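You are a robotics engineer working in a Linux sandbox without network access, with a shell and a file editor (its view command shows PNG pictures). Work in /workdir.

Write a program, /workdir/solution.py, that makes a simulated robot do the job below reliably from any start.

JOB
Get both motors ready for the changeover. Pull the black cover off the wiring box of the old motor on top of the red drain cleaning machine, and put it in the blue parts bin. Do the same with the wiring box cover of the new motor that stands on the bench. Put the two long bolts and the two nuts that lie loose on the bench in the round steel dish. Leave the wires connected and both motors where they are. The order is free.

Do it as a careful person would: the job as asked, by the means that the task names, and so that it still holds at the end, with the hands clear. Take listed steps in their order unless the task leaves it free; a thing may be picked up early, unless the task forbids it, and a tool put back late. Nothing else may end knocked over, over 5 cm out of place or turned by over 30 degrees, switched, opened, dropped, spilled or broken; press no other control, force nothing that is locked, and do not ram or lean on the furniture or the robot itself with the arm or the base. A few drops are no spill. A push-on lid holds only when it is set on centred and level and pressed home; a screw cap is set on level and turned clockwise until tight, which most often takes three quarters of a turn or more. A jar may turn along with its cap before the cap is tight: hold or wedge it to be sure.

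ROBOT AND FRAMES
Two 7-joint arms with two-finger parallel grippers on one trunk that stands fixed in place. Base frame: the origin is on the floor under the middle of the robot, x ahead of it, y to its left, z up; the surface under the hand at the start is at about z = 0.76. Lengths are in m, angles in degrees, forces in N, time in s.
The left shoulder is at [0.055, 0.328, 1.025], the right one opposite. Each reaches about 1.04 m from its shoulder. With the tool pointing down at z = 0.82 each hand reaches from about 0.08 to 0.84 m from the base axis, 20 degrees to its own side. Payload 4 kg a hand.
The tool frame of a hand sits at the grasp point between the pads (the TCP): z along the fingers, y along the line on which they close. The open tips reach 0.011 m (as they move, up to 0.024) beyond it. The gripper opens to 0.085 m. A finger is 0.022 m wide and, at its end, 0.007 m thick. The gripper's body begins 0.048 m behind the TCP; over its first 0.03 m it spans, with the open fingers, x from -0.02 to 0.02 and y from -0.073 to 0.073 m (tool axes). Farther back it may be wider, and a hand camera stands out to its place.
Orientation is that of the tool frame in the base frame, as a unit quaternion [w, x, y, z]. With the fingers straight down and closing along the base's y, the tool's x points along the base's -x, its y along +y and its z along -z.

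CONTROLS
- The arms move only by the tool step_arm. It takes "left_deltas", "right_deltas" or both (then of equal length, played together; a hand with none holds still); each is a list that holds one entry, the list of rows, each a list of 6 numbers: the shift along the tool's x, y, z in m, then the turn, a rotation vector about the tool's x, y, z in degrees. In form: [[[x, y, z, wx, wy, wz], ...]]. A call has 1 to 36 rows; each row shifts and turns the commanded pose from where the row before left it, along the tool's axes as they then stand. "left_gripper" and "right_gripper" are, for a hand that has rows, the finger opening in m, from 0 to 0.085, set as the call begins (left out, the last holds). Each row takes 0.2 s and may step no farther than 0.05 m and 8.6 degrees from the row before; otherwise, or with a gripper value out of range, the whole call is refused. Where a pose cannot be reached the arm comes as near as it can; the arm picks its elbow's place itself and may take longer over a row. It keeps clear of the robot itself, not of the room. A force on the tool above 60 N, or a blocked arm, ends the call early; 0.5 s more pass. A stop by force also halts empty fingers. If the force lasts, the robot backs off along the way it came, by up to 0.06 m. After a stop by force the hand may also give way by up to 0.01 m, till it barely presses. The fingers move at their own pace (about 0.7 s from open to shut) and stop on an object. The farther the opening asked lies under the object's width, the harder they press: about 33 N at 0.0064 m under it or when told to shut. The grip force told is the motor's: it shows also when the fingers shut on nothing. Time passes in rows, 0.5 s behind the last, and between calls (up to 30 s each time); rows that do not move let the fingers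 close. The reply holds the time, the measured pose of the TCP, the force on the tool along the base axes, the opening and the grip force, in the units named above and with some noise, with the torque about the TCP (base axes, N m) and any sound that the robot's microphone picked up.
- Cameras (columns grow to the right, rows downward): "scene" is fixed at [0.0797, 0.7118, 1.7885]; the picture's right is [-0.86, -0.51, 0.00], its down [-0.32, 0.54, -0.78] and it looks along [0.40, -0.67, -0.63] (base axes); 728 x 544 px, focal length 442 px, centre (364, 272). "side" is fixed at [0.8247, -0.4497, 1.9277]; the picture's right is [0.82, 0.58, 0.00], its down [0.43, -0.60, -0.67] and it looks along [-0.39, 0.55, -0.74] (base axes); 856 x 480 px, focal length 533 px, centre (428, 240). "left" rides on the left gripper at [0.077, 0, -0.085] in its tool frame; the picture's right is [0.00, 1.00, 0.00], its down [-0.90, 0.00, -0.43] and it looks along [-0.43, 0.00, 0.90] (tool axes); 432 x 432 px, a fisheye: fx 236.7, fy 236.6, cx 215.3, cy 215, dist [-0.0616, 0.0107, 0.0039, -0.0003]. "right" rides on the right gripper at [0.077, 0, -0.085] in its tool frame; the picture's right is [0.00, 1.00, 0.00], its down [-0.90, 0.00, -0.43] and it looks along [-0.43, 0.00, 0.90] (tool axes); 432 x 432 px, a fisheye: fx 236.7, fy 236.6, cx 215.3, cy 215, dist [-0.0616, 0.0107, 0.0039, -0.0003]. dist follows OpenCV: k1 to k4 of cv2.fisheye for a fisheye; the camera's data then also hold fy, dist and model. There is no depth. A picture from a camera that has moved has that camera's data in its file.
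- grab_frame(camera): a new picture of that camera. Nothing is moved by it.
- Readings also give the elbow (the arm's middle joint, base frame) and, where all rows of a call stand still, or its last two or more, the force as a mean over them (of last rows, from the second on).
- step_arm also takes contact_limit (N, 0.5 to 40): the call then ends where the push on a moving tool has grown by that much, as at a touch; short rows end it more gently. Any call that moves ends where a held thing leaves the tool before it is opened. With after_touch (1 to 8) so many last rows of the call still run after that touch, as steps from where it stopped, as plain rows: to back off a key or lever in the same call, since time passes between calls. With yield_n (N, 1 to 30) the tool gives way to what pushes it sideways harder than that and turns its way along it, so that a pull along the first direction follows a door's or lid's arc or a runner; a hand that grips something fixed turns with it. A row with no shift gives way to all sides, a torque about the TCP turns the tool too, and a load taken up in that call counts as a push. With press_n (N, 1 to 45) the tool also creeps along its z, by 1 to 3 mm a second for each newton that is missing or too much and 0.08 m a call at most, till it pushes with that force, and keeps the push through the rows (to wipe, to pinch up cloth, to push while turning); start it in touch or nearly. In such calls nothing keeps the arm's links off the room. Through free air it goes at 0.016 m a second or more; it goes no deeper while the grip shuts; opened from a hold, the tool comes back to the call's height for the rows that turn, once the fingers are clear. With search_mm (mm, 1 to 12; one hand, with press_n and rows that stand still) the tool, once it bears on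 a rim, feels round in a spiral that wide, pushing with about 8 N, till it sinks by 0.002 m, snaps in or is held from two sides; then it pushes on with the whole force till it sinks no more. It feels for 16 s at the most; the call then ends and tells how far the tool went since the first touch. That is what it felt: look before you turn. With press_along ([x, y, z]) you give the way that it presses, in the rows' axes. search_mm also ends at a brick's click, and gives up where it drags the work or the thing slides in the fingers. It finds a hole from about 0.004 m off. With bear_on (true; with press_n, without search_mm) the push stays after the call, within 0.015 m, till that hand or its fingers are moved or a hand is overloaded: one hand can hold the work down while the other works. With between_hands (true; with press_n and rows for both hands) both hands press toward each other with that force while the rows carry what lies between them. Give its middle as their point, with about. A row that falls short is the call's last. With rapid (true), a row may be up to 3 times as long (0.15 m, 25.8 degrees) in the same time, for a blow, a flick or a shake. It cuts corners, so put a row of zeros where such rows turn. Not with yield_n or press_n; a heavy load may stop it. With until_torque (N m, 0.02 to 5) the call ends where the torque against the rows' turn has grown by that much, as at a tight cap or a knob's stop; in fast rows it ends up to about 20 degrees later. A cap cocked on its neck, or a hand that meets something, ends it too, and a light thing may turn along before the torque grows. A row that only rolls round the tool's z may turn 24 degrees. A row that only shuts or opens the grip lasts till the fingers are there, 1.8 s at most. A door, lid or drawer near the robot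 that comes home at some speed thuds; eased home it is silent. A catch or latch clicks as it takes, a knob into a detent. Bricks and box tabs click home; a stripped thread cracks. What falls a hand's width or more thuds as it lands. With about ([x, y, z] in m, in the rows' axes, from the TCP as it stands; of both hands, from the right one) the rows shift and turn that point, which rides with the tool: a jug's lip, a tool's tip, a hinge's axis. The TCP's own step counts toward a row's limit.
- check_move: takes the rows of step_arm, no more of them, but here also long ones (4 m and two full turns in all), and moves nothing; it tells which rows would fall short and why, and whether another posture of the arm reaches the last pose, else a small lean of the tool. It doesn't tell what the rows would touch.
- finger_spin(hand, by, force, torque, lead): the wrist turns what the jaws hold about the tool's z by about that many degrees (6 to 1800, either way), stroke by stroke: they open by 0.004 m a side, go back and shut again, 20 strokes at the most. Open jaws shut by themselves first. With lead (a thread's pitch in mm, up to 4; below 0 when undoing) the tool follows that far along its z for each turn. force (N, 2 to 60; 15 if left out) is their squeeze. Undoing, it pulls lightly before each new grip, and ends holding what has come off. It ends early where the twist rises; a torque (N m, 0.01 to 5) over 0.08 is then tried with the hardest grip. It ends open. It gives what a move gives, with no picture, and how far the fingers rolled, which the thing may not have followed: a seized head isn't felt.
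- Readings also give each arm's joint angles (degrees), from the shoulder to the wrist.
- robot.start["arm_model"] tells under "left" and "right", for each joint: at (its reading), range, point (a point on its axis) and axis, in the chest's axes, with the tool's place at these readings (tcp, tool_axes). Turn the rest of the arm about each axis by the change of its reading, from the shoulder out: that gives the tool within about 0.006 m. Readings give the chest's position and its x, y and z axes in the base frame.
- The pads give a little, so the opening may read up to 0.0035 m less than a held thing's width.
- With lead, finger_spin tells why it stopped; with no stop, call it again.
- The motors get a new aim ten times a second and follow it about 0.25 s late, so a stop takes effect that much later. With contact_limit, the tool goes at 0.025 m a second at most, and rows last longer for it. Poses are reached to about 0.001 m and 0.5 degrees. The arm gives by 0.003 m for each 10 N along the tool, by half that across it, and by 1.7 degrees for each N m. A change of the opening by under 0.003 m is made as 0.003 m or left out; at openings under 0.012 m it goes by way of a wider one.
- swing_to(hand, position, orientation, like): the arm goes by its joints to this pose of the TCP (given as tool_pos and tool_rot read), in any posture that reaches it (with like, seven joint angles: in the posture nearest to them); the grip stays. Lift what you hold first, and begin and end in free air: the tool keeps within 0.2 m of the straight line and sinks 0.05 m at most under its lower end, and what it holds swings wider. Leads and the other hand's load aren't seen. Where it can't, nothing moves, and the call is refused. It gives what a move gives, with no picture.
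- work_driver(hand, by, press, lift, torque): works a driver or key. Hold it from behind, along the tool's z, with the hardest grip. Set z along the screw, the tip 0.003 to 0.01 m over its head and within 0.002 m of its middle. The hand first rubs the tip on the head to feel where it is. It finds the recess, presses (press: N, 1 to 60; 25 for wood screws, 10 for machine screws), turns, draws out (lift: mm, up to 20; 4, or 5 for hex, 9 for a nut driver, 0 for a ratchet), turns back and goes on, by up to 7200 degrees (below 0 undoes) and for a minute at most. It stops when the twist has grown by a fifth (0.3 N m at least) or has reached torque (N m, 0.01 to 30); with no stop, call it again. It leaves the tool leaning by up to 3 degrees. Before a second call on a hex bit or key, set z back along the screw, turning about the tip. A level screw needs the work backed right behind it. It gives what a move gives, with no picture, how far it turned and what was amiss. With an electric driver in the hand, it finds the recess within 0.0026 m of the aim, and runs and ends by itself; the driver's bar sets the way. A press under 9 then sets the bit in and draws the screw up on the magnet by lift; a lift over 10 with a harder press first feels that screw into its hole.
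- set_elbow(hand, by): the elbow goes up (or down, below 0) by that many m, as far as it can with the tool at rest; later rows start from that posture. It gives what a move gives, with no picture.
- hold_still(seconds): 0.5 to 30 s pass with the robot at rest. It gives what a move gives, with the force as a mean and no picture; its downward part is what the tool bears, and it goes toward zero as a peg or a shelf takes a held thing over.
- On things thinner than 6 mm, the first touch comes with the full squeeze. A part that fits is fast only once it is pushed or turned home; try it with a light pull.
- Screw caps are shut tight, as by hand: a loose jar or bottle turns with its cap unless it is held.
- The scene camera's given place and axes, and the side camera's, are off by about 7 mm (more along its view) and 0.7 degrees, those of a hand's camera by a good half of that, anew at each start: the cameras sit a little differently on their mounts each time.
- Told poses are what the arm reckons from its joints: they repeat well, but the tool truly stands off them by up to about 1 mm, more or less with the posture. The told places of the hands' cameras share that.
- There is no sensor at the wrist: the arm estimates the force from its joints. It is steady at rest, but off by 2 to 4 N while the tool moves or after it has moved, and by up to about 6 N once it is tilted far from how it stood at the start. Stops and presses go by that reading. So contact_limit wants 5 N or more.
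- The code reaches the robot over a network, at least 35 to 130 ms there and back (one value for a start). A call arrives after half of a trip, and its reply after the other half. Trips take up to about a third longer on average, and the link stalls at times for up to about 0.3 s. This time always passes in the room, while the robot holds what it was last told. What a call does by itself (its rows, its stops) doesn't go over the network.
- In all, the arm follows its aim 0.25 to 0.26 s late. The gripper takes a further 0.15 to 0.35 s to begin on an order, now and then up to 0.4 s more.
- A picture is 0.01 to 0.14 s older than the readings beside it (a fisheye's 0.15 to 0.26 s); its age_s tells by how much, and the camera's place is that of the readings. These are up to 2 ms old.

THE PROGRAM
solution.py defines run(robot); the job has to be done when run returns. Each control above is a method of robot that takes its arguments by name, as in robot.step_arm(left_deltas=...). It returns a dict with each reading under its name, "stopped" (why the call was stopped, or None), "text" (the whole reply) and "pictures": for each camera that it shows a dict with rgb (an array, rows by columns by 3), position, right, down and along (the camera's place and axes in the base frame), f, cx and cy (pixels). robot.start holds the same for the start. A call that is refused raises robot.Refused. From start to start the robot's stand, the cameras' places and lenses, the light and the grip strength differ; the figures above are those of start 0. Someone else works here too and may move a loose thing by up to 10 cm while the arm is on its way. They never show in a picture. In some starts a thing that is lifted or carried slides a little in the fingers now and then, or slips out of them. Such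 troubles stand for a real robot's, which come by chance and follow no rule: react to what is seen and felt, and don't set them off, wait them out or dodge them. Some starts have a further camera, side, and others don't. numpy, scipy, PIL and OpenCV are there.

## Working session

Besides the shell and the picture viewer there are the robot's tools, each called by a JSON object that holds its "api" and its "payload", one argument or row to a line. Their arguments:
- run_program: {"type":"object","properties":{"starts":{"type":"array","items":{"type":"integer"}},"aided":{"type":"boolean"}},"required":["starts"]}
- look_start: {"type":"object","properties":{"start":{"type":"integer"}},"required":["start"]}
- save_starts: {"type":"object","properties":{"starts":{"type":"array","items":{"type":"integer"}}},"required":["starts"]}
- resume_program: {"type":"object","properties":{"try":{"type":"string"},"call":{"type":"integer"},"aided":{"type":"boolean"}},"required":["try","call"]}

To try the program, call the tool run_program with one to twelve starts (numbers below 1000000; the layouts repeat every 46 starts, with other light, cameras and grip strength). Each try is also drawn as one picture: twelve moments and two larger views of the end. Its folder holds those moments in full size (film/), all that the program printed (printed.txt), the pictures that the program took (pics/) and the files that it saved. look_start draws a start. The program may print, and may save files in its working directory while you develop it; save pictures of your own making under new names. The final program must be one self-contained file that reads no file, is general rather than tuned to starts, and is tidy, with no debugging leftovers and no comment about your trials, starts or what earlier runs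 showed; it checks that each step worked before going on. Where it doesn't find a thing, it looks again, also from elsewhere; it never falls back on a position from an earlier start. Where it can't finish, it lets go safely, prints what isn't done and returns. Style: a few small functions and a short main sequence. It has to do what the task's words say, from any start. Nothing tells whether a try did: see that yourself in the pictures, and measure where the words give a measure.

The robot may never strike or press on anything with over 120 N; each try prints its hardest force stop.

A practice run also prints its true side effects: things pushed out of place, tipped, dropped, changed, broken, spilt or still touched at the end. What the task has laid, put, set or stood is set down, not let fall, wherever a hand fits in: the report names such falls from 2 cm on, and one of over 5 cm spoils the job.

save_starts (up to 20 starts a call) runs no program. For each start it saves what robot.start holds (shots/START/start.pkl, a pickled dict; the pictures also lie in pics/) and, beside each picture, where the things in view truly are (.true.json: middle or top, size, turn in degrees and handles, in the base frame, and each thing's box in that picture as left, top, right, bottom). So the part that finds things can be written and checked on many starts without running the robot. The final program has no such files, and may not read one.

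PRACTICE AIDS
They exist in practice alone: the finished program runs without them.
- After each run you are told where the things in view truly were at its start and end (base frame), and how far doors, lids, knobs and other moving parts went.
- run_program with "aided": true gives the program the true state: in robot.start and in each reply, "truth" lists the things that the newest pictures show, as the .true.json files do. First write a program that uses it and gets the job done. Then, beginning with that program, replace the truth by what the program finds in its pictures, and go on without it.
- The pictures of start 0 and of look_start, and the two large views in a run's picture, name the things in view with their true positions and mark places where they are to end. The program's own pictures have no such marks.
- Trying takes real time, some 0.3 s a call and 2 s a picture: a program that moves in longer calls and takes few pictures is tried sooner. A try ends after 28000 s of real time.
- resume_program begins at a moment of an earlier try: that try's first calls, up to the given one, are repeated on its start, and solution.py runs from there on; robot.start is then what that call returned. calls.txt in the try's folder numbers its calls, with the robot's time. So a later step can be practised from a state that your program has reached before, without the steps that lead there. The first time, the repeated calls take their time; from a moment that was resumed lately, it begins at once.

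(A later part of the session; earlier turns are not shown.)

```bash
cd /workdir; cat > summ.py <<'E'
import json,glob,pickle,os,numpy as np
def things(s):
    out=[]
    for f in sorted(glob.glob(f'shots/{s}/pics/*.true.json')):
        for t in json.load(open(f))['things']:
            t=dict(t); t.pop('box',None)
            if t not in out: out.append(t)
    return out
if __name__=='__main__':
  for s in range(52):
    d=pickle.load(open(f'shots/{s}/start.pkl','rb'))
    T=things(s)
    print(s,list(d['pictures']),d['left_tool_pos'],d['right_tool_pos'],d['chest position'], 'sc',d['pictures']['scene']['position'],d['pictures']['scene']['f'],d['pictures']['scene']['rgb'].shape)
    print('   ',' | '.join(f"{t['name'].replace('motor box cover','c').replace('steel parts ','')} {t['centre']} {t.get('yaw')}" for t in T if 'centre' in t and t['name'] in('bolt','nut','steel parts dish','bolt bin','new motor box cover','old motor box cover')))
E
python3 summ.py
```

```text
0 ['scene', 'right', 'left', 'side'] [0.3734, 0.3355, 1.1294] [0.3735, -0.335, 1.1294] [-0.0, -0.0001, 1.025] sc [0.0797 0.7118 1.7885] 442.3 (544, 728, 3)
    bolt [0.33, 0.02, 0.769] -90.0 | dish [0.34, -0.12, 0.777] -90.0 | bolt [0.41, 0.03, 0.769] -90.0 | nut [0.48, -0.01, 0.764] -90.0 | nut [0.47, -0.1, 0.764] -90.0 | new c [0.318, -0.325, 0.862] -90.0 | bolt bin [0.37, 0.2, 0.822] -90.0 | old c [0.686, 0.107, 1.261] -96.0
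1 ['scene', 'right', 'left', 'side'] [0.3732, 0.3346, 1.1294] [0.3737, -0.3354, 1.1295] [0.0, 0.0, 1.0247] sc [0.5292 0.963  2.1474] 747.3 (544, 728, 3)
    bolt [0.38, 0.12, 0.769] -90.0 | dish [0.39, -0.02, 0.777] -90.0 | bolt [0.46, 0.13, 0.769] -90.0 | nut [0.53, 0.09, 0.764] -90.0 | nut [0.52, 0.0, 0.764] -90.0 | new c [0.368, -0.225, 0.862] -90.0 | bolt bin [0.42, 0.3, 0.822] -90.0 | old c [0.736, 0.207, 1.261] -96.0
2 ['scene', 'right', 'left', 'side'] [0.3731, 0.3357, 1.1298] [0.3737, -0.3355, 1.1295] [-0.0001, 0.0, 1.0248] sc [0.8585 0.6489 1.828 ] 617.3 (544, 728, 3)
    bolt [0.43, 0.07, 0.769] -90.0 | dish [0.44, -0.07, 0.777] -90.0 | bolt [0.51, 0.08, 0.769] -90.0 | nut [0.58, 0.04, 0.764] -90.0 | nut [0.57, -0.05, 0.764] -90.0 | new c [0.418, -0.275, 0.862] -90.0 | bolt bin [0.47, 0.25, 0.822] -90.0
3 ['scene', 'right', 'left', 'side'] [0.3739, 0.3357, 1.1298] [0.3742, -0.3356, 1.1295] [-0.0001, 0.0, 1.0248] sc [0.0415 0.7047 1.7459] 434.5 (544, 728, 3)
    bolt [0.38, 0.02, 0.769] -90.0 | dish [0.39, -0.12, 0.777] -90.0 | bolt [0.46, 0.03, 0.769] -90.0 | nut [0.53, -0.01, 0.764] -90.0 | nut [0.52, -0.1, 0.764] -90.0 | new c [0.368, -0.325, 0.862] -90.0 | bolt bin [0.42, 0.2, 0.822] -90.0 | old c [0.736, 0.107, 1.261] -96.0
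4 ['scene', 'right', 'left', 'side'] [0.3737, 0.3353, 1.1295] [0.3737, -0.3355, 1.1293] [-0.0001, 0.0001, 1.0249] sc [ 0.4917 -0.673   1.9095] 482.0 (544, 728, 3)
    bolt [0.38, 0.07, 0.769] -90.0 | dish [0.39, -0.07, 0.777] -90.0 | bolt [0.46, 0.08, 0.769] -90.0 | nut [0.53, 0.04, 0.764] -90.0 | nut [0.52, -0.05, 0.764] -90.0 | new c [0.368, -0.275, 0.862] -90.0 | bolt bin [0.42, 0.25, 0.822] -90.0 | old c [0.736, 0.157, 1.261] -96.0
5 ['scene', 'right', 'left', 'side'] [0.3733, 0.3357, 1.1294] [0.3733, -0.3351, 1.1298] [0.0002, -0.0001, 1.0248] sc [0.7863 0.5852 1.8518] 663.0 (544, 728, 3)
    bolt [0.33, 0.02, 0.769] -90.0 | dish [0.34, -0.12, 0.777] -90.0 | bolt [0.41, 0.03, 0.769] -90.0 | nut [0.48, -0.01, 0.764] -90.0 | nut [0.47, -0.1, 0.764] -90.0 | new c [0.318, -0.325, 0.862] -90.0 | bolt bin [0.37, 0.2, 0.822] -90.0 | old c [0.686, 0.107, 1.261] -96.0
6 ['scene', 'right', 'left', 'side'] [0.3736, 0.335, 1.1296] [0.3739, -0.3351, 1.1292] [0.0001, 0.0001, 1.0248] sc [0.7484 0.8108 1.7064] 472.0 (544, 728, 3)
    bolt [0.38, 0.12, 0.769] -90.0 | dish [0.39, -0.02, 0.777] -90.0 | bolt [0.46, 0.13, 0.769] -90.0 | nut [0.53, 0.09, 0.764] -90.0 | nut [0.52, 0.0, 0.764] -90.0 | new c [0.368, -0.225, 0.862] -90.0 | bolt bin [0.42, 0.3, 0.822] -90.0 | old c [0.736, 0.207, 1.261] -96.0
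7 ['scene', 'right', 'left', 'side'] [0.3732, 0.3354, 1.1293] [0.3738, -0.3354, 1.1293] [-0.0, 0.0001, 1.0249] sc [0.7463 0.7665 1.7513] 495.2 (544, 728, 3)
    bolt [0.43, 0.07, 0.769] -90.0 | dish [0.44, -0.07, 0.777] -90.0 | bolt [0.51, 0.08, 0.769] -90.0 | nut [0.58, 0.04, 0.764] -90.0 | nut [0.57, -0.05, 0.764] -90.0 | new c [0.418, -0.275, 0.862] -90.0 | bolt bin [0.47, 0.25, 0.822] -90.0
8 ['scene', 'right', 'left', 'side'] [0.3739, 0.3347, 1.1294] [0.3742, -0.3352, 1.1294] [0.0, -0.0001, 1.0249] sc [0.7569 0.789  1.6577] 466.7 (544, 728, 3)
    bolt [0.38, 0.02, 0.769] -90.0 | dish [0.39, -0.12, 0.777] -90.0 | bolt [0.46, 0.03, 0.769] -90.0 | nut [0.53, -0.01, 0.764] -90.0 | nut [0.52, -0.1, 0.764] -90.0 | new c [0.368, -0.325, 0.862] -90.0 | bolt bin [0.42, 0.2, 0.822] -90.0 | old c [0.736, 0.107, 1.261] -96.0
9 ['scene', 'right', 'left', 'side'] [0.3735, 0.3354, 1.1296] [0.3738, -0.3354, 1.1294] [0.0001, 0.0, 1.0247] sc [0.789  0.6793 1.8076] 580.9 (544, 728, 3)
    bolt [0.38, 0.07, 0.769] -90.0 | dish [0.39, -0.07, 0.777] -90.0 | bolt [0.46, 0.08, 0.769] -90.0 | nut [0.53, 0.04, 0.764] -90.0 | nut [0.52, -0.05, 0.764] -90.0 | new c [0.368, -0.275, 0.862] -90.0 | bolt bin [0.42, 0.25, 0.822] -90.0 | old c [0.736, 0.157, 1.261] -96.0
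10 ['scene', 'right', 'left', 'side'] [0.3736, 0.3354, 1.1296] [0.3739, -0.3355, 1.1295] [-0.0003, -0.0, 1.0249] sc [ 0.0233 -0.6077  1.867 ] 426.4 (544, 728, 3)
    bolt [0.33, 0.02, 0.769] -90.0 | dish [0.34, -0.12, 0.777] -90.0 | bolt [0.41, 0.03, 0.769] -90.0 | nut [0.48, -0.01, 0.764] -90.0 | nut [0.47, -0.1, 0.764] -90.0 | new c [0.318, -0.325, 0.862] -90.0 | bolt bin [0.37, 0.2, 0.822] -90.0 | old c [0.686, 0.107, 1.261] -96.0
11 ['scene', 'right', 'left', 'side'] [0.3742, 0.3345, 1.1298] [0.3738, -0.3353, 1.1291] [0.0001, -0.0001, 1.0248] sc [ 0.6634 -0.5698  1.9646] 563.1 (544, 728, 3)
    bolt [0.38, 0.12, 0.769] -90.0 | dish [0.39, -0.02, 0.777] -90.0 | bolt [0.46, 0.13, 0.769] -90.0 | nut [0.53, 0.09, 0.764] -90.0 | nut [0.52, 0.0, 0.764] -90.0 | new c [0.368, -0.225, 0.862] -90.0 | bolt bin [0.42, 0.3, 0.822] -90.0 | old c [0.736, 0.207, 1.261] -96.0
12 ['scene', 'right', 'left', 'side'] [0.3738, 0.3354, 1.1296] [0.3734, -0.3352, 1.1294] [-0.0, 0.0, 1.0248] sc [-0.2175  0.8926  1.9088] 592.4 (544, 728, 3)
    bolt [0.43, 0.07, 0.769] -90.0 | dish [0.44, -0.07, 0.777] -90.0 | bolt [0.51, 0.08, 0.769] -90.0 | nut [0.58, 0.04, 0.764] -90.0 | nut [0.57, -0.05, 0.764] -90.0 | new c [0.418, -0.275, 0.862] -90.0 | bolt bin [0.47, 0.25, 0.822] -90.0
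13 ['scene', 'right', 'left', 'side'] [0.3731, 0.3349, 1.1287] [0.3737, -0.3353, 1.1291] [0.0, 0.0001, 1.0249] sc [0.6219 0.6325 1.9049] 597.6 (544, 728, 3)
    bolt [0.38, 0.02, 0.769] -90.0 | dish [0.39, -0.12, 0.777] -90.0 | bolt [0.46, 0.03, 0.769] -90.0 | nut [0.53, -0.01, 0.764] -90.0 | nut [0.52, -0.1, 0.764] -90.0 | new c [0.368, -0.325, 0.862] -90.0 | bolt bin [0.42, 0.2, 0.822] -90.0 | old c [0.736, 0.107, 1.261] -96.0
14 ['scene', 'right', 'left', 'side'] [0.3734, 0.3356, 1.1293] [0.3736, -0.3353, 1.1292] [0.0001, 0.0, 1.025] sc [0.6866 0.7469 1.7812] 505.6 (544, 728, 3)
    bolt [0.38, 0.07, 0.769] -90.0 | dish [0.39, -0.07, 0.777] -90.0 | bolt [0.46, 0.08, 0.769] -90.0 | nut [0.53, 0.04, 0.764] -90.0 | nut [0.52, -0.05, 0.764] -90.0 | new c [0.368, -0.275, 0.862] -90.0 | bolt bin [0.42, 0.25, 0.822] -90.0 | old c [0.736, 0.157, 1.261] -96.0
15 ['scene', 'right', 'left', 'side'] [0.3736, 0.3356, 1.1293] [0.374, -0.3351, 1.1291] [0.0001, -0.0, 1.0247] sc [0.7418 0.7491 1.6951] 488.2 (544, 728, 3)
    bolt [0.33, 0.02, 0.769] -90.0 | dish [0.34, -0.12, 0.777] -90.0 | bolt [0.41, 0.03, 0.769] -90.0 | nut [0.48, -0.01, 0.764] -90.0 | nut [0.47, -0.1, 0.764] -90.0 | new c [0.318, -0.325, 0.862] -90.0 | bolt bin [0.37, 0.2, 0.822] -90.0 | old c [0.686, 0.107, 1.261] -96.0
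16 ['scene', 'right', 'left', 'side'] [0.3731, 0.3358, 1.1294] [0.3738, -0.3356, 1.1293] [0.0, -0.0, 1.0247] sc [-0.1411  1.0175  1.8986] 587.8 (544, 728, 3)
    bolt [0.38, 0.12, 0.769] -90.0 | dish [0.39, -0.02, 0.777] -90.0 | bolt [0.46, 0.13, 0.769] -90.0 | nut [0.53, 0.09, 0.764] -90.0 | nut [0.52, 0.0, 0.764] -90.0 | new c [0.368, -0.225, 0.862] -90.0 | bolt bin [0.42, 0.3, 0.822] -90.0 | old c [0.736, 0.207, 1.261] -96.0
17 ['scene', 'right', 'left', 'side'] [0.3727, 0.3356, 1.1295] [0.374, -0.335, 1.1293] [0.0001, 0.0, 1.0249] sc [0.5303 0.7079 1.8767] 518.2 (544, 728, 3)
    bolt [0.43, 0.07, 0.769] -90.0 | dish [0.44, -0.07, 0.777] -90.0 | bolt [0.51, 0.08, 0.769] -90.0 | nut [0.58, 0.04, 0.764] -90.0 | nut [0.57, -0.05, 0.764] -90.0 | new c [0.418, -0.275, 0.862] -90.0 | bolt bin [0.47, 0.25, 0.822] -90.0
18 ['scene', 'right', 'left', 'side'] [0.3736, 0.3354, 1.1294] [0.3737, -0.3357, 1.1292] [-0.0002, -0.0001, 1.0248] sc [-0.0473 -0.5499  1.843 ] 423.3 (544, 728, 3)
    bolt [0.38, 0.02, 0.769] -90.0 | dish [0.39, -0.12, 0.777] -90.0 | bolt [0.46, 0.03, 0.769] -90.0 | nut [0.53, -0.01, 0.764] -90.0 | nut [0.52, -0.1, 0.764] -90.0 | new c [0.368, -0.325, 0.862] -90.0 | bolt bin [0.42, 0.2, 0.822] -90.0 | old c [0.736, 0.107, 1.261] -96.0
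19 ['scene', 'right', 'left', 'side'] [0.3731, 0.3358, 1.1295] [0.374, -0.3352, 1.1292] [0.0001, -0.0, 1.0248] sc [-0.2492  1.3255  2.0915] 747.3 (544, 728, 3)
    bolt [0.38, 0.07, 0.769] -90.0 | dish [0.39, -0.07, 0.777] -90.0 | bolt [0.46, 0.08, 0.769] -90.0 | nut [0.53, 0.04, 0.764] -90.0 | nut [0.52, -0.05, 0.764] -90.0 | new c [0.368, -0.275, 0.862] -90.0 | bolt bin [0.42, 0.25, 0.822] -90.0 | old c [0.736, 0.157, 1.261] -96.0
20 ['scene', 'right', 'left', 'side'] [0.3727, 0.3353, 1.1295] [0.3736, -0.3352, 1.1293] [0.0, 0.0, 1.0247] sc [-0.0186 -0.5583  1.8861] 415.3 (544, 728, 3)
    bolt [0.33, 0.02, 0.769] -90.0 | dish [0.34, -0.12, 0.777] -90.0 | bolt [0.41, 0.03, 0.769] -90.0 | nut [0.48, -0.01, 0.764] -90.0 | nut [0.47, -0.1, 0.764] -90.0 | new c [0.318, -0.325, 0.862] -90.0 | bolt bin [0.37, 0.2, 0.822] -90.0 | old c [0.686, 0.107, 1.261] -96.0
21 ['scene', 'right', 'left', 'side'] [0.3729, 0.3348, 1.1291] [0.3738, -0.3355, 1.1293] [0.0002, -0.0002, 1.0248] sc [0.7072 0.5667 1.9761] 718.7 (544, 728, 3)
    bolt [0.38, 0.12, 0.769] -90.0 | dish [0.39, -0.02, 0.777] -90.0 | bolt [0.46, 0.13, 0.769] -90.0 | nut [0.53, 0.09, 0.764] -90.0 | nut [0.52, 0.0, 0.764] -90.0 | new c [0.368, -0.225, 0.862] -90.0 | bolt bin [0.42, 0.3, 0.822] -90.0 | old c [0.736, 0.207, 1.261] -96.0
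22 ['scene', 'right', 'left', 'side'] [0.3736, 0.336, 1.1293] [0.3737, -0.3354, 1.1294] [0.0002, -0.0, 1.0249] sc [-0.193   0.9725  1.824 ] 583.6 (544, 728, 3)
    bolt [0.43, 0.07, 0.769] -90.0 | dish [0.44, -0.07, 0.777] -90.0 | bolt [0.51, 0.08, 0.769] -90.0 | nut [0.58, 0.04, 0.764] -90.0 | nut [0.57, -0.05, 0.764] -90.0 | new c [0.418, -0.275, 0.862] -90.0 | bolt bin [0.47, 0.25, 0.822] -90.0
23 ['scene', 'right', 'left', 'side'] [0.3734, 0.3356, 1.1295] [0.3744, -0.3354, 1.1297] [0.0, -0.0001, 1.0249] sc [0.6797 0.6995 1.8195] 539.5 (544, 728, 3)
    bolt [0.38, 0.02, 0.769] -90.0 | dish [0.39, -0.12, 0.777] -90.0 | bolt [0.46, 0.03, 0.769] -90.0 | nut [0.53, -0.01, 0.764] -90.0 | nut [0.52, -0.1, 0.764] -90.0 | new c [0.368, -0.325, 0.862] -90.0 | bolt bin [0.42, 0.2, 0.822] -90.0 | old c [0.736, 0.107, 1.261] -96.0
24 ['scene', 'right', 'left', 'side'] [0.3735, 0.3357, 1.1294] [0.3739, -0.3356, 1.1295] [0.0002, -0.0001, 1.0247] sc [0.0078 0.7685 1.6527] 413.8 (544, 728, 3)
    bolt [0.38, 0.07, 0.769] -90.0 | dish [0.39, -0.07, 0.777] -90.0 | bolt [0.46, 0.08, 0.769] -90.0 | nut [0.53, 0.04, 0.764] -90.0 | nut [0.52, -0.05, 0.764] -90.0 | new c [0.368, -0.275, 0.862] -90.0 | bolt bin [0.42, 0.25, 0.822] -90.0 | old c [0.736, 0.157, 1.261] -96.0
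25 ['scene', 'right', 'left', 'side'] [0.3736, 0.3355, 1.1296] [0.3738, -0.3353, 1.1296] [-0.0001, -0.0001, 1.0249] sc [0.7245 0.5968 1.8765] 666.0 (544, 728, 3)
    bolt [0.33, 0.02, 0.769] -90.0 | dish [0.34, -0.12, 0.777] -90.0 | bolt [0.41, 0.03, 0.769] -90.0 | nut [0.48, -0.01, 0.764] -90.0 | nut [0.47, -0.1, 0.764] -90.0 | new c [0.318, -0.325, 0.862] -90.0 | bolt bin [0.37, 0.2, 0.822] -90.0 | old c [0.686, 0.107, 1.261] -96.0
26 ['scene', 'right', 'left', 'side'] [0.3735, 0.3358, 1.1292] [0.374, -0.3358, 1.1294] [-0.0001, -0.0, 1.0247] sc [0.5125 0.9475 2.1641] 747.3 (544, 728, 3)
    bolt [0.38, 0.12, 0.769] -90.0 | dish [0.39, -0.02, 0.777] -90.0 | bolt [0.46, 0.13, 0.769] -90.0 | nut [0.53, 0.09, 0.764] -90.0 | nut [0.52, 0.0, 0.764] -90.0 | new c [0.368, -0.225, 0.862] -90.0 | bolt bin [0.42, 0.3, 0.822] -90.0 | old c [0.736, 0.207, 1.261] -96.0
27 ['scene', 'right', 'left', 'side'] [0.3732, 0.3352, 1.1295] [0.3738, -0.3353, 1.1296] [-0.0001, -0.0001, 1.0248] sc [-0.3034  1.2684  2.0898] 747.3 (544, 728, 3)
    bolt [0.43, 0.07, 0.769] -90.0 | dish [0.44, -0.07, 0.777] -90.0 | bolt [0.51, 0.08, 0.769] -90.0 | nut [0.58, 0.04, 0.764] -90.0 | nut [0.57, -0.05, 0.764] -90.0 | new c [0.418, -0.275, 0.862] -90.0 | bolt bin [0.47, 0.25, 0.822] -90.0
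28 ['scene', 'right', 'left', 'side'] [0.3734, 0.3353, 1.1292] [0.3737, -0.3351, 1.1295] [-0.0001, -0.0, 1.025] sc [0.5071 0.6813 1.8825] 534.1 (544, 728, 3)
    bolt [0.38, 0.02, 0.769] -90.0 | dish [0.39, -0.12, 0.777] -90.0 | bolt [0.46, 0.03, 0.769] -90.0 | nut [0.53, -0.01, 0.764] -90.0 | nut [0.52, -0.1, 0.764] -90.0 | new c [0.368, -0.325, 0.862] -90.0 | bolt bin [0.42, 0.2, 0.822] -90.0 | old c [0.736, 0.107, 1.261] -96.0
29 ['scene', 'right', 'left', 'side'] [0.3739, 0.3351, 1.1296] [0.3736, -0.3357, 1.1288] [0.0, -0.0001, 1.0247] sc [-0.0354  1.0297  1.9114] 593.4 (544, 728, 3)
    bolt [0.38, 0.07, 0.769] -90.0 | dish [0.39, -0.07, 0.777] -90.0 | bolt [0.46, 0.08, 0.769] -90.0 | nut [0.53, 0.04, 0.764] -90.0 | nut [0.52, -0.05, 0.764] -90.0 | new c [0.368, -0.275, 0.862] -90.0 | bolt bin [0.42, 0.25, 0.822] -90.0 | old c [0.736, 0.157, 1.261] -96.0
30 ['scene', 'right', 'left', 'side'] [0.3729, 0.335, 1.1297] [0.3735, -0.335, 1.1293] [0.0003, -0.0, 1.0247] sc [-0.0643  0.6393  1.8013] 432.9 (544, 728, 3)
    bolt [0.38, 0.12, 0.769] -90.0 | dish [0.39, -0.02, 0.777] -90.0 | bolt [0.46, 0.13, 0.769] -90.0 | nut [0.53, 0.09, 0.764] -90.0 | nut [0.52, 0.0, 0.764] -90.0 | new c [0.368, -0.225, 0.862] -90.0 | bolt bin [0.42, 0.3, 0.822] -90.0 | old c [0.736, 0.207, 1.261] -96.0
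31 ['scene', 'right', 'left', 'side'] [0.3733, 0.3357, 1.1294] [0.3738, -0.3352, 1.1297] [-0.0001, 0.0001, 1.0246] sc [-0.2544  1.269   2.1289] 747.3 (544, 728, 3)
    bolt [0.43, 0.07, 0.769] -90.0 | dish [0.44, -0.07, 0.777] -90.0 | bolt [0.51, 0.08, 0.769] -90.0 | nut [0.58, 0.04, 0.764] -90.0 | nut [0.57, -0.05, 0.764] -90.0 | new c [0.418, -0.275, 0.862] -90.0 | bolt bin [0.47, 0.25, 0.822] -90.0
32 ['scene', 'right', 'left', 'side'] [0.3736, 0.3355, 1.1296] [0.374, -0.3351, 1.1294] [-0.0002, 0.0001, 1.0247] sc [0.4865 0.683  1.883 ] 529.4 (544, 728, 3)
    bolt [0.38, 0.02, 0.769] -90.0 | dish [0.39, -0.12, 0.777] -90.0 | bolt [0.46, 0.03, 0.769] -90.0 | nut [0.53, -0.01, 0.764] -90.0 | nut [0.52, -0.1, 0.764] -90.0 | new c [0.368, -0.325, 0.862] -90.0 | bolt bin [0.42, 0.2, 0.822] -90.0 | old c [0.736, 0.107, 1.261] -96.0
33 ['scene', 'right', 'left', 'side'] [0.3737, 0.3356, 1.1293] [0.374, -0.3353, 1.1294] [-0.0001, -0.0, 1.0249] sc [ 0.7846 -0.4564  1.9877] 616.7 (544, 728, 3)
    bolt [0.38, 0.07, 0.769] -90.0 | dish [0.39, -0.07, 0.777] -90.0 | bolt [0.46, 0.08, 0.769] -90.0 | nut [0.53, 0.04, 0.764] -90.0 | nut [0.52, -0.05, 0.764] -90.0 | new c [0.368, -0.275, 0.862] -90.0 | bolt bin [0.42, 0.25, 0.822] -90.0 | old c [0.736, 0.157, 1.261] -96.0
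34 ['scene', 'right', 'left', 'side'] [0.3737, 0.3352, 1.1293] [0.374, -0.3355, 1.129] [-0.0, 0.0, 1.0248] sc [0.657  1.062  1.9834] 700.7 (544, 728, 3)
    bolt [0.43, 0.07, 0.769] -90.0 | dish [0.44, -0.07, 0.777] -90.0 | bolt [0.51, 0.08, 0.769] -90.0 | nut [0.58, 0.04, 0.764] -90.0 | nut [0.57, -0.05, 0.764] -90.0 | new c [0.418, -0.275, 0.862] -90.0 | bolt bin [0.47, 0.25, 0.822] -90.0
35 ['scene', 'right', 'left', 'side'] [0.3734, 0.3356, 1.1294] [0.3733, -0.335, 1.1292] [-0.0001, 0.0001, 1.0247] sc [ 0.5543 -0.847   2.1999] 678.6 (544, 728, 3)
    bolt [0.38, 0.02, 0.769] -90.0 | dish [0.39, -0.12, 0.777] -90.0 | bolt [0.46, 0.03, 0.769] -90.0 | nut [0.53, -0.01, 0.764] -90.0 | nut [0.52, -0.1, 0.764] -90.0 | new c [0.368, -0.325, 0.862] -90.0 | bolt bin [0.42, 0.2, 0.822] -90.0 | old c [0.736, 0.107, 1.261] -96.0
36 ['scene', 'right', 'left', 'side'] [0.3727, 0.3355, 1.1297] [0.3741, -0.3356, 1.1299] [-0.0, -0.0001, 1.0247] sc [0.6623 0.582  1.9514] 688.5 (544, 728, 3)
    bolt [0.38, 0.07, 0.769] -90.0 | dish [0.39, -0.07, 0.777] -90.0 | bolt [0.46, 0.08, 0.769] -90.0 | nut [0.53, 0.04, 0.764] -90.0 | nut [0.52, -0.05, 0.764] -90.0 | new c [0.368, -0.275, 0.862] -90.0 | bolt bin [0.42, 0.25, 0.822] -90.0 | old c [0.736, 0.157, 1.261] -96.0
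37 ['scene', 'right', 'left', 'side'] [0.3726, 0.3356, 1.1292] [0.3736, -0.3346, 1.1292] [-0.0, -0.0001, 1.0248] sc [0.7601 0.6453 1.8581] 622.8 (544, 728, 3)
    bolt [0.38, 0.07, 0.769] -90.0 | dish [0.39, -0.07, 0.777] -90.0 | bolt [0.46, 0.08, 0.769] -90.0 | nut [0.53, 0.04, 0.764] -90.0 | nut [0.52, -0.05, 0.764] -90.0 | new c [0.368, -0.275, 0.862] -90.0 | bolt bin [0.42, 0.25, 0.822] -90.0 | old c [0.736, 0.157, 1.261] -96.0
38 ['scene', 'right', 'left', 'side'] [0.3737, 0.3356, 1.1294] [0.3738, -0.3352, 1.1295] [0.0, 0.0001, 1.0247] sc [0.5116 0.6822 1.8989] 544.9 (544, 728, 3)
    bolt [0.38, 0.07, 0.769] -90.0 | dish [0.39, -0.07, 0.777] -90.0 | bolt [0.46, 0.08, 0.769] -90.0 | nut [0.53, 0.04, 0.764] -90.0 | nut [0.52, -0.05, 0.764] -90.0 | new c [0.368, -0.275, 0.862] -90.0 | bolt bin [0.42, 0.25, 0.822] -90.0 | old c [0.736, 0.157, 1.261] -96.0
39 ['scene', 'right', 'left', 'side'] [0.3737, 0.3361, 1.1296] [0.3735, -0.3356, 1.13] [-0.0, 0.0001, 1.0248] sc [0.6935 0.5898 1.9348] 695.9 (544, 728, 3)
    bolt [0.38, 0.07, 0.769] -90.0 | dish [0.39, -0.07, 0.777] -90.0 | bolt [0.46, 0.08, 0.769] -90.0 | nut [0.53, 0.04, 0.764] -90.0 | nut [0.52, -0.05, 0.764] -90.0 | new c [0.368, -0.275, 0.862] -90.0 | bolt bin [0.42, 0.25, 0.822] -90.0 | old c [0.736, 0.157, 1.261] -96.0
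40 ['scene', 'right', 'left', 'side'] [0.3734, 0.3356, 1.1294] [0.3738, -0.3354, 1.1295] [0.0, 0.0, 1.0249] sc [-0.1156  1.0203  1.8681] 586.1 (544, 728, 3)
    bolt [0.38, 0.07, 0.769] -90.0 | dish [0.39, -0.07, 0.777] -90.0 | bolt [0.46, 0.08, 0.769] -90.0 | nut [0.53, 0.04, 0.764] -90.0 | nut [0.52, -0.05, 0.764] -90.0 | new c [0.368, -0.275, 0.862] -90.0 | bolt bin [0.42, 0.25, 0.822] -90.0 | old c [0.736, 0.157, 1.261] -96.0
41 ['scene', 'right', 'left', 'side'] [0.3731, 0.3358, 1.1294] [0.3739, -0.3351, 1.1293] [0.0, 0.0, 1.0247] sc [0.6952 0.6342 1.897 ] 641.7 (544, 728, 3)
    bolt [0.38, 0.07, 0.769] -90.0 | dish [0.39, -0.07, 0.777] -90.0 | bolt [0.46, 0.08, 0.769] -90.0 | nut [0.53, 0.04, 0.764] -90.0 | nut [0.52, -0.05, 0.764] -90.0 | new c [0.368, -0.275, 0.862] -90.0 | bolt bin [0.42, 0.25, 0.822] -90.0 | old c [0.736, 0.157, 1.261] -96.0
42 ['scene', 'right', 'left', 'side'] [0.3732, 0.335, 1.1293] [0.3741, -0.3354, 1.1297] [0.0002, 0.0001, 1.0248] sc [0.7939 0.4431 1.9908] 736.8 (544, 728, 3)
    bolt [0.38, 0.07, 0.769] -90.0 | dish [0.39, -0.07, 0.777] -90.0 | bolt [0.46, 0.08, 0.769] -90.0 | nut [0.53, 0.04, 0.764] -90.0 | nut [0.52, -0.05, 0.764] -90.0 | new c [0.368, -0.275, 0.862] -90.0 | bolt bin [0.42, 0.25, 0.822] -90.0 | old c [0.736, 0.157, 1.261] -96.0
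43 ['scene', 'right', 'left', 'side'] [0.3731, 0.3349, 1.129] [0.3739, -0.3348, 1.1295] [0.0001, 0.0001, 1.025] sc [0.8061 0.7253 1.7418] 520.5 (544, 728, 3)
    bolt [0.38, 0.07, 0.769] -90.0 | dish [0.39, -0.07, 0.777] -90.0 | bolt [0.46, 0.08, 0.769] -90.0 | nut [0.53, 0.04, 0.764] -90.0 | nut [0.52, -0.05, 0.764] -90.0 | new c [0.368, -0.275, 0.862] -90.0 | bolt bin [0.42, 0.25, 0.822] -90.0 | old c [0.736, 0.157, 1.261] -96.0
44 ['scene', 'right', 'left', 'side'] [0.3732, 0.3356, 1.1293] [0.3739, -0.3353, 1.1296] [-0.0001, -0.0002, 1.0248] sc [0.7962 0.8286 2.1718] 747.3 (544, 728, 3)
    bolt [0.38, 0.07, 0.769] -90.0 | dish [0.39, -0.07, 0.777] -90.0 | bolt [0.46, 0.08, 0.769] -90.0 | nut [0.53, 0.04, 0.764] -90.0 | nut [0.52, -0.05, 0.764] -90.0 | new c [0.368, -0.275, 0.862] -90.0 | bolt bin [0.42, 0.25, 0.822] -90.0 | old c [0.736, 0.157, 1.261] -96.0
45 ['scene', 'right', 'left', 'side'] [0.3736, 0.3352, 1.1299] [0.3738, -0.3355, 1.1296] [0.0, -0.0, 1.0247] sc [0.0502 0.7217 1.7525] 425.4 (544, 728, 3)
    bolt [0.38, 0.07, 0.769] -90.0 | dish [0.39, -0.07, 0.777] -90.0 | bolt [0.46, 0.08, 0.769] -90.0 | nut [0.53, 0.04, 0.764] -90.0 | nut [0.52, -0.05, 0.764] -90.0 | new c [0.368, -0.275, 0.862] -90.0 | bolt bin [0.42, 0.25, 0.822] -90.0 | old c [0.736, 0.157, 1.261] -96.0
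46 ['scene', 'right', 'left', 'side'] [0.3739, 0.3361, 1.1297] [0.3741, -0.3352, 1.1292] [-0.0, -0.0001, 1.0247] sc [0.1591 0.8223 1.6696] 426.4 (544, 728, 3)
    bolt [0.33, 0.02, 0.769] -90.0 | dish [0.34, -0.12, 0.777] -90.0 | bolt [0.41, 0.03, 0.769] -90.0 | nut [0.48, -0.01, 0.764] -90.0 | nut [0.47, -0.1, 0.764] -90.0 | new c [0.318, -0.325, 0.862] -90.0 | bolt bin [0.37, 0.2, 0.822] -90.0 | old c [0.686, 0.107, 1.261] -96.0
47 ['scene', 'right', 'left', 'side'] [0.3734, 0.3351, 1.1295] [0.3737, -0.335, 1.1293] [-0.0001, -0.0, 1.0248] sc [-0.0317  1.1162  1.8284] 576.4 (544, 728, 3)
    bolt [0.38, 0.12, 0.769] -90.0 | dish [0.39, -0.02, 0.777] -90.0 | bolt [0.46, 0.13, 0.769] -90.0 | nut [0.53, 0.09, 0.764] -90.0 | nut [0.52, 0.0, 0.764] -90.0 | new c [0.368, -0.225, 0.862] -90.0 | bolt bin [0.42, 0.3, 0.822] -90.0 | old c [0.736, 0.207, 1.261] -96.0
48 ['scene', 'right', 'left', 'side'] [0.374, 0.3352, 1.1297] [0.374, -0.3347, 1.1295] [-0.0, -0.0, 1.0247] sc [ 0.5383 -0.5892  1.9795] 499.5 (544, 728, 3)
    bolt [0.43, 0.07, 0.769] -90.0 | dish [0.44, -0.07, 0.777] -90.0 | bolt [0.51, 0.08, 0.769] -90.0 | nut [0.58, 0.04, 0.764] -90.0 | nut [0.57, -0.05, 0.764] -90.0 | new c [0.418, -0.275, 0.862] -90.0 | bolt bin [0.47, 0.25, 0.822] -90.0
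49 ['scene', 'right', 'left', 'side'] [0.3732, 0.3354, 1.1294] [0.374, -0.3352, 1.1296] [-0.0, 0.0001, 1.0248] sc [-0.0304  0.7289  1.6538] 426.0 (544, 728, 3)
    bolt [0.38, 0.02, 0.769] -90.0 | dish [0.39, -0.12, 0.777] -90.0 | bolt [0.46, 0.03, 0.769] -90.0 | nut [0.53, -0.01, 0.764] -90.0 | nut [0.52, -0.1, 0.764] -90.0 | new c [0.368, -0.325, 0.862] -90.0 | bolt bin [0.42, 0.2, 0.822] -90.0 | old c [0.736, 0.107, 1.261] -96.0
50 ['scene', 'right', 'left', 'side'] [0.3729, 0.3357, 1.1296] [0.3739, -0.3354, 1.1294] [-0.0001, 0.0, 1.0248] sc [0.0101 0.6543 1.8041] 433.9 (544, 728, 3)
    bolt [0.38, 0.07, 0.769] -90.0 | dish [0.39, -0.07, 0.777] -90.0 | bolt [0.46, 0.08, 0.769] -90.0 | nut [0.53, 0.04, 0.764] -90.0 | nut [0.52, -0.05, 0.764] -90.0 | new c [0.368, -0.275, 0.862] -90.0 | bolt bin [0.42, 0.25, 0.822] -90.0 | old c [0.736, 0.157, 1.261] -96.0
51 ['scene', 'right', 'left', 'side'] [0.3736, 0.3355, 1.1297] [0.3737, -0.3353, 1.1293] [-0.0, -0.0002, 1.0248] sc [0.7855 0.492  1.9237] 747.3 (544, 728, 3)
    bolt [0.33, 0.02, 0.769] -90.0 | dish [0.34, -0.12, 0.777] -90.0 | bolt [0.41, 0.03, 0.769] -90.0 | nut [0.48, -0.01, 0.764] -90.0 | nut [0.47, -0.1, 0.764] -90.0 | new c [0.318, -0.325, 0.862] -90.0 | bolt bin [0.37, 0.2, 0.822] -90.0 | old c [0.686, 0.107, 1.261] -96.0
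```

```bash
cd /workdir; mkdir -p v; python3 -c "
import pickle,cv2,numpy as np
def im(s,c): return pickle.load(open(f'shots/{s}/start.pkl','rb'))['pictures'][c]['rgb'][:,:,::-1]
rows=[]
for ss in [(0,1,2),(4,10,12),(19,33,42)]:
    rows.append(np.hstack([cv2.resize(im(s,'scene'),(640,478)) for s in ss]))
cv2.imwrite('v/a.png',np.vstack(rows))
rows=[]
for ss in [(0,1),(2,3)]:
    rows.append(np.hstack([im(s,c) for s in ss for c in ('right','left')]))
cv2.imwrite('v/b.png',np.vstack(rows))
"
```

```text
(no output)
```

View /workdir/v/a.png

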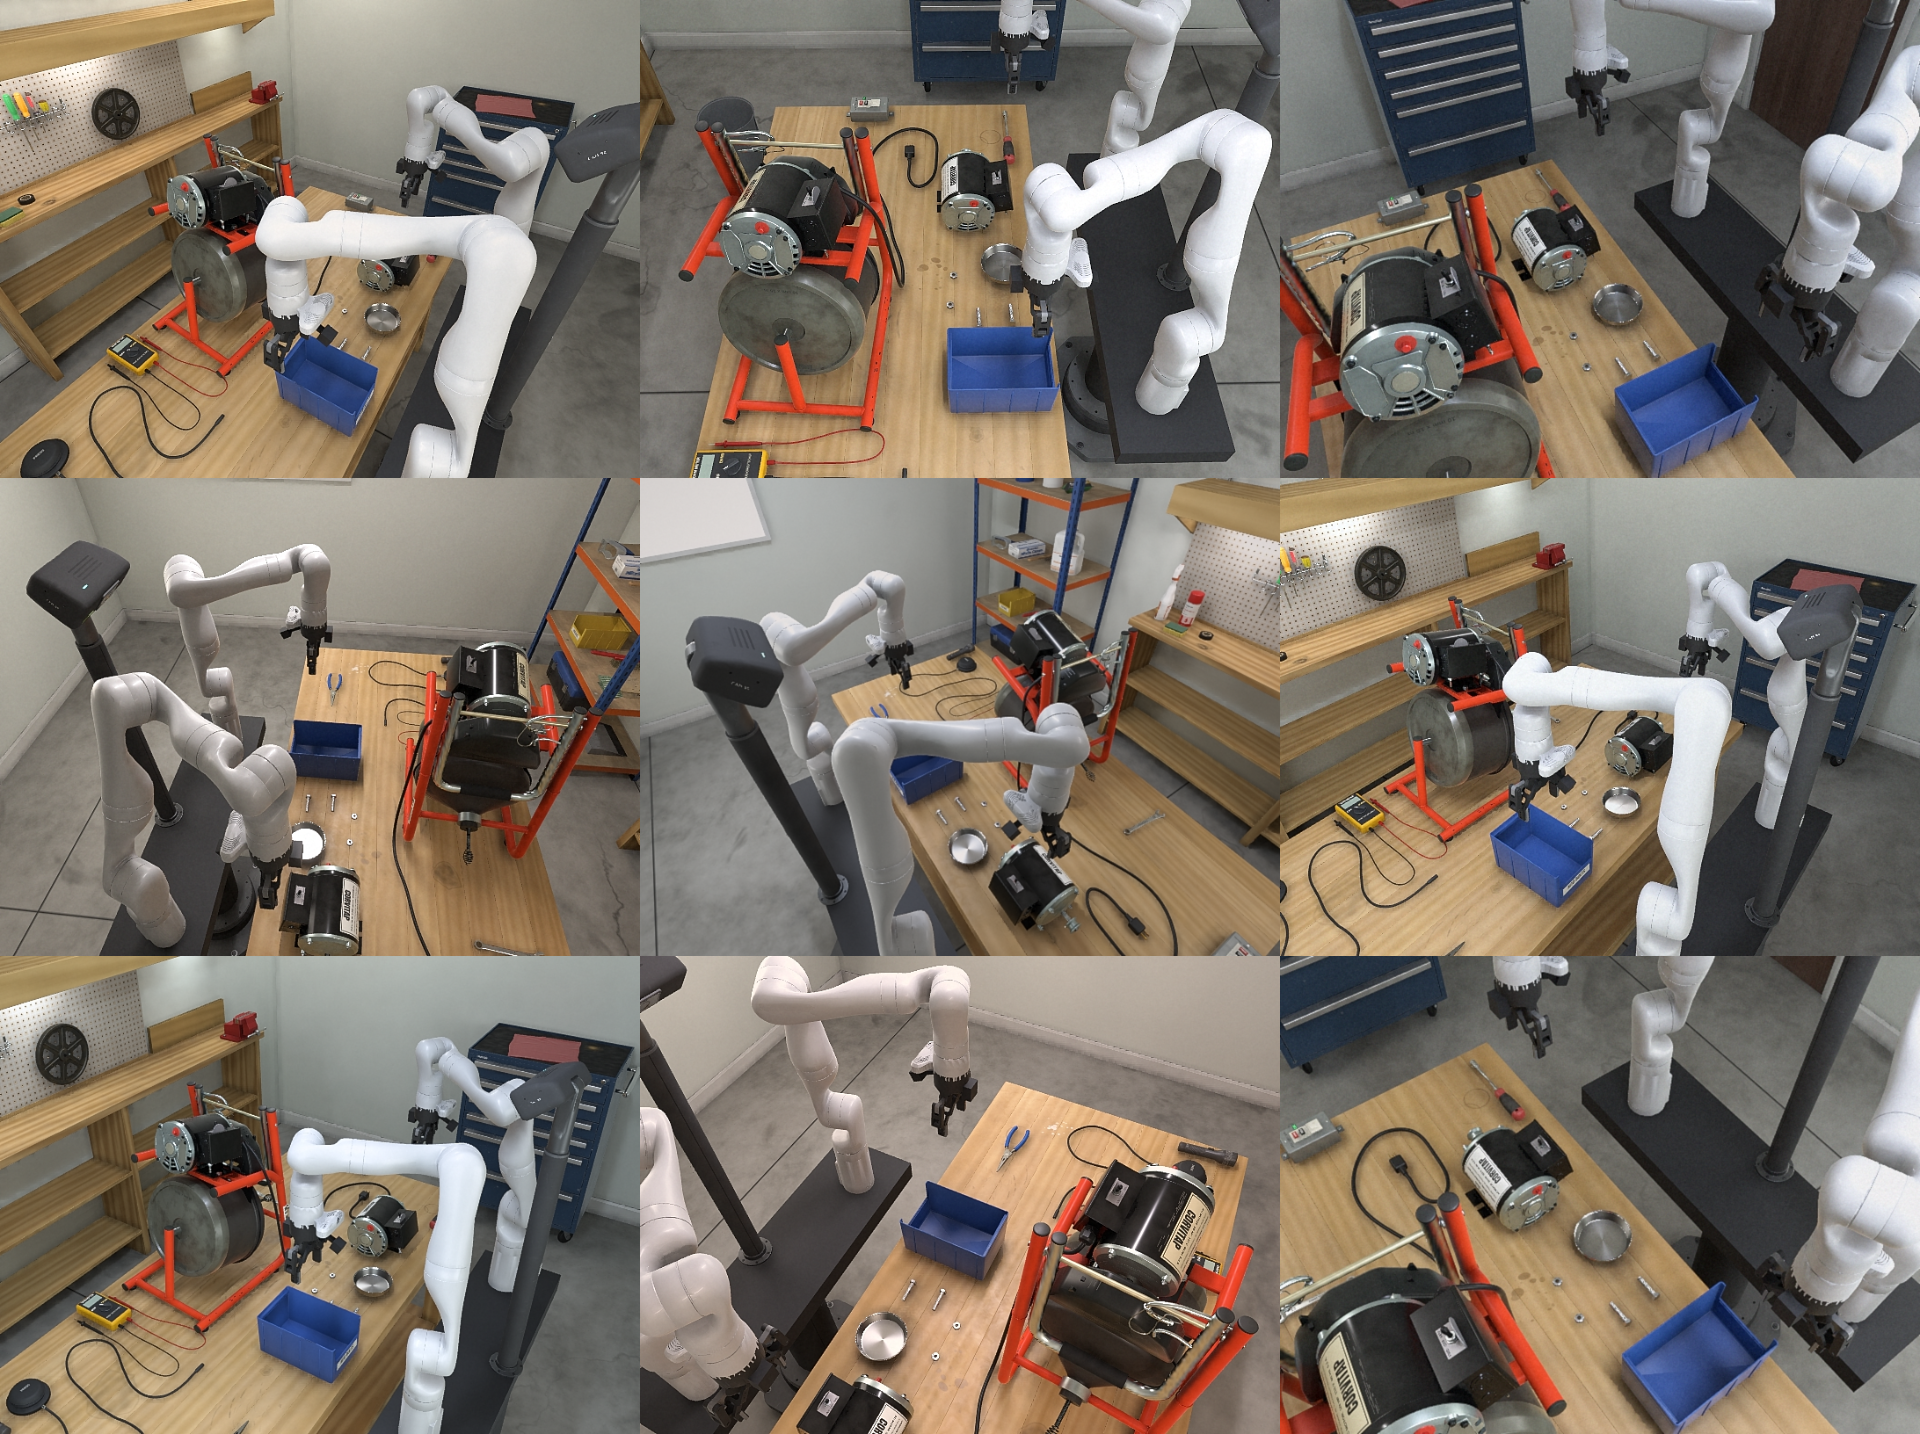

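View /workdir/v/b.png

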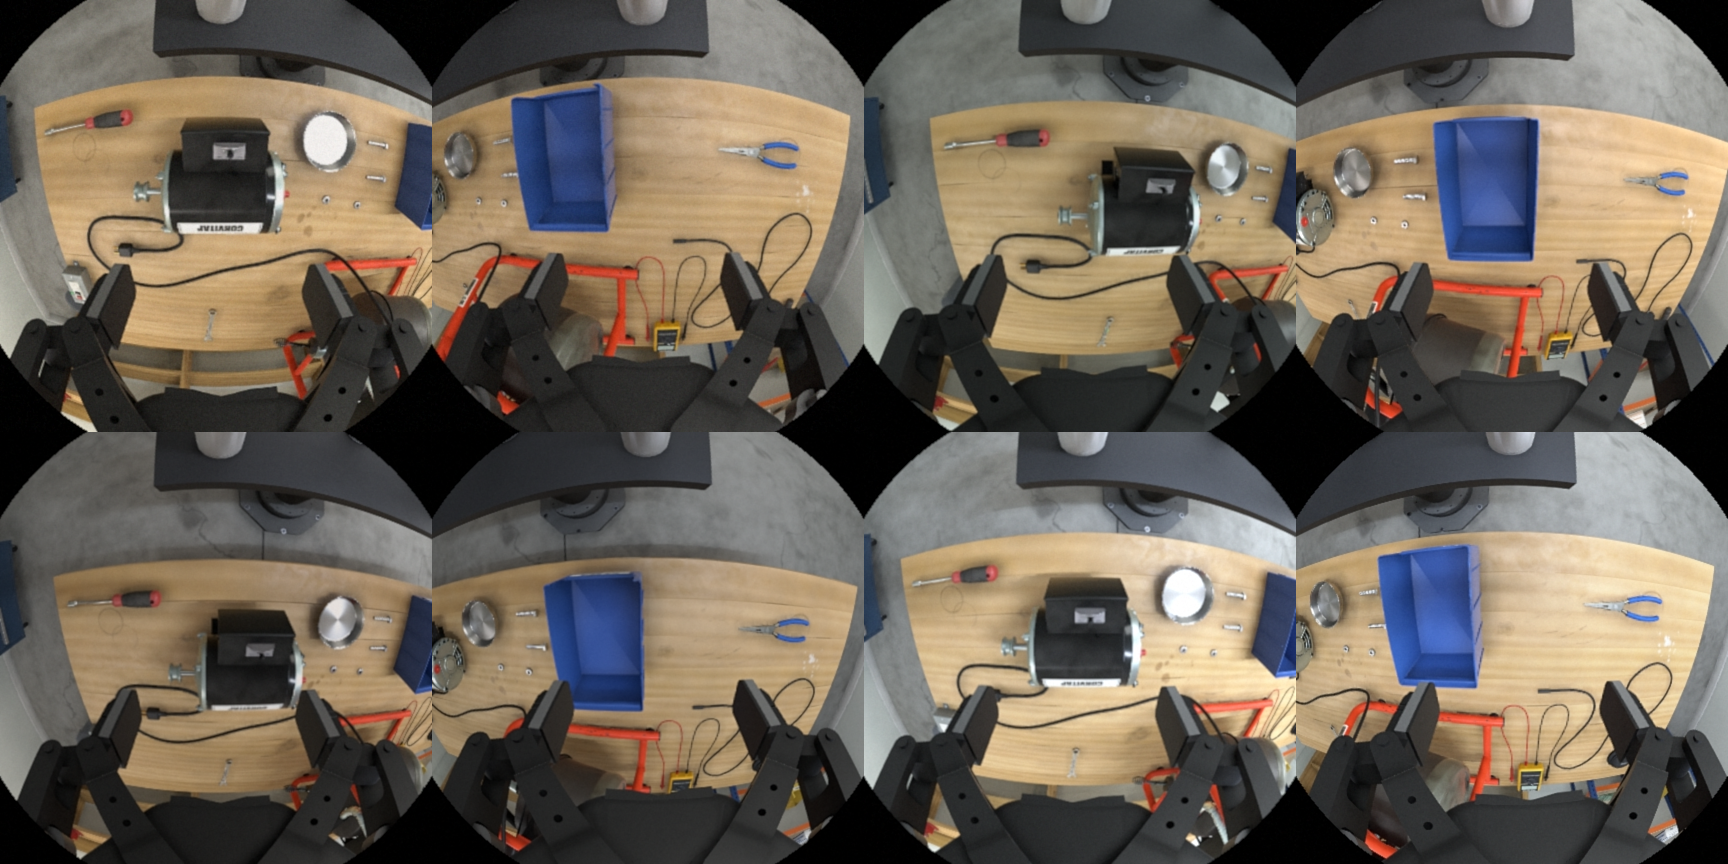

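```bash
cd /workdir; mkdir -p dev; cat > dev/lib.py <<'E'
import numpy as np, cv2, pickle
from scipy.spatial.transform import Rotation as Rot
np.set_printoptions(precision=4,suppress=True,linewidth=160)
def unit(v):
    v=np.asarray(v,float); return v/np.linalg.norm(v)
def frame(z,x):
    z=unit(z); x=np.asarray(x,float); x=unit(x-z*(x@z)); return np.column_stack([x,np.cross(z,x),z])
def rot(axis,deg): return Rot.from_rotvec(unit(axis)*np.radians(deg)).as_matrix()
def quat(R):
    x,y,z,w=Rot.from_matrix(R).as_quat(); return [w,x,y,z]
DOWN=frame([0,0,-1],[-1,0,0])
class Bot:
    def __init__(s,robot):
        s.r=robot; s.last=dict(robot.start); s.n=0
    def upd(s,rep):
        s.last.update(rep); return rep
    def pose(s,h):
        w,x,y,z=s.last[h+'_tool_rot']
        return np.array(s.last[h+'_tool_pos']),Rot.from_quat([x,y,z,w]).as_matrix()
    def rows(s,h,p,R,step=0.04,turn=8):
        p0,R0=s.pose(h); p=np.asarray(p,float)
        if R is None: R=R0
        rv=Rot.from_matrix(R0.T@R).as_rotvec()
        n=int(max(1,np.ceil(np.linalg.norm(p-p0)/step),np.ceil(np.degrees(np.linalg.norm(rv))/turn)))
        out=[]
        for i in range(n):
            Ri=R0@Rot.from_rotvec(rv*i/n).as_matrix()
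            out.append([*map(float,Ri.T@(p-p0)/n),*map(float,np.degrees(rv)/n)])
        return out
    def move(s,h,p,R=None,grip=None,step=0.04,turn=8,**kw):
        rows=s.rows(h,p,R,step,turn)
        for i in range(0,len(rows),36):
            a={h+'_deltas':[rows[i:i+36]]}
            if grip is not None: a[h+'_gripper']=grip
            rep=s.upd(s.r.step_arm(**a,**kw))
            if rep['stopped']: break
        s.rep(h,p,rep); return rep
    def rep(s,h,p,rep):
        print(h,'->',np.array(p),'err',s.pose(h)[0]-p,'F',rep[h+'_wrist_force'],'w',rep[h+'_width'],rep[h+'_grasp_force'],'q',rep[h+'_joint angles'],'el',rep[h+'_elbow'],rep['stopped'])
    def grip(s,h,w,n=5):
        rep=s.upd(s.r.step_arm(**{h+'_deltas':[[[0]*6]*n],h+'_gripper':w})); s.rep(h,s.pose(h)[0],rep); return rep
    def swing(s,h,p,R,like=None):
        a={} if like is None else {'like':list(like)}
        rep=s.upd(s.r.swing_to(hand=h,position=list(map(float,p)),orientation=quat(R),**a)); s.rep(h,p,rep); return rep
    def pic(s,cam,name=None):
        rep=s.upd(s.r.grab_frame(camera=cam)); P=rep['pictures'][cam]
        s.n+=1
        d=dict(P); d['readings']={k:v for k,v in s.last.items() if k not in('pictures','text','arm_model')}
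        pickle.dump(d,open(f'{name or s.n}.pkl','wb'))
        return P
E
cat > dev/t1.py <<'E'
def run(robot):
    b=Bot(robot)
    c=np.array([0.736,0.157,1.261])
    r=b.move('left',[0.40,0.335,1.25]); print(r.keys(),list(r['pictures'])); print(r['text'])
    R=frame([0.978,0,-0.208],[0,0,-1])
    print(robot.check_move(left_deltas=[b.rows('left',c-R[:,2]*0.18,R)])['text'])
    b.move('left',c-R[:,2]*0.2,R); b.pic('left','o1')
    b.move('left',c-R[:,2]*0.08,R); b.pic('left','o2'); b.pic('scene','s2'); b.pic('side','d2')
    b.move('left',c-R[:,2]*0.15,R)
    R2=rot([0,0,1],-45)@R
    b.move('left',c-R2[:,2]*0.12,R2); b.pic('left','o3')
    n=np.array([0.368,-0.275,0.862])
    b.move('right',[0.33,-0.275,0.98]); b.pic('right','n1')
    b.move('right',[0.30,-0.275,0.94],rot([0,1,0],-10)@DOWN); b.pic('right','n2')
    b.move('right',[0.33,-0.275,1.0],DOWN)
    b.move('right',[0.36,-0.1,0.95],rot([0,0,1],-80)@DOWN); b.pic('right','n3')
    b.move('right',[0.34,-0.15,0.86],rot([0,0,1],-80)@DOWN); b.pic('right','n4')
    b.move('right',[0.44,0.0,0.92],DOWN); b.pic('right','n5')
    b.move('left',[0.45,0.3,1.2],DOWN)
    b.move('left',[0.45,0.25,0.97],DOWN); b.pic('left','b1')
    b.move('left',[0.45,0.25,0.97],rot([0,0,1],90)@DOWN); b.pic('left','b2'); b.pic('scene','s3'); b.pic('side','d3')
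E
cat dev/lib.py dev/t1.py > solution.py
```

```text
(no output)
```

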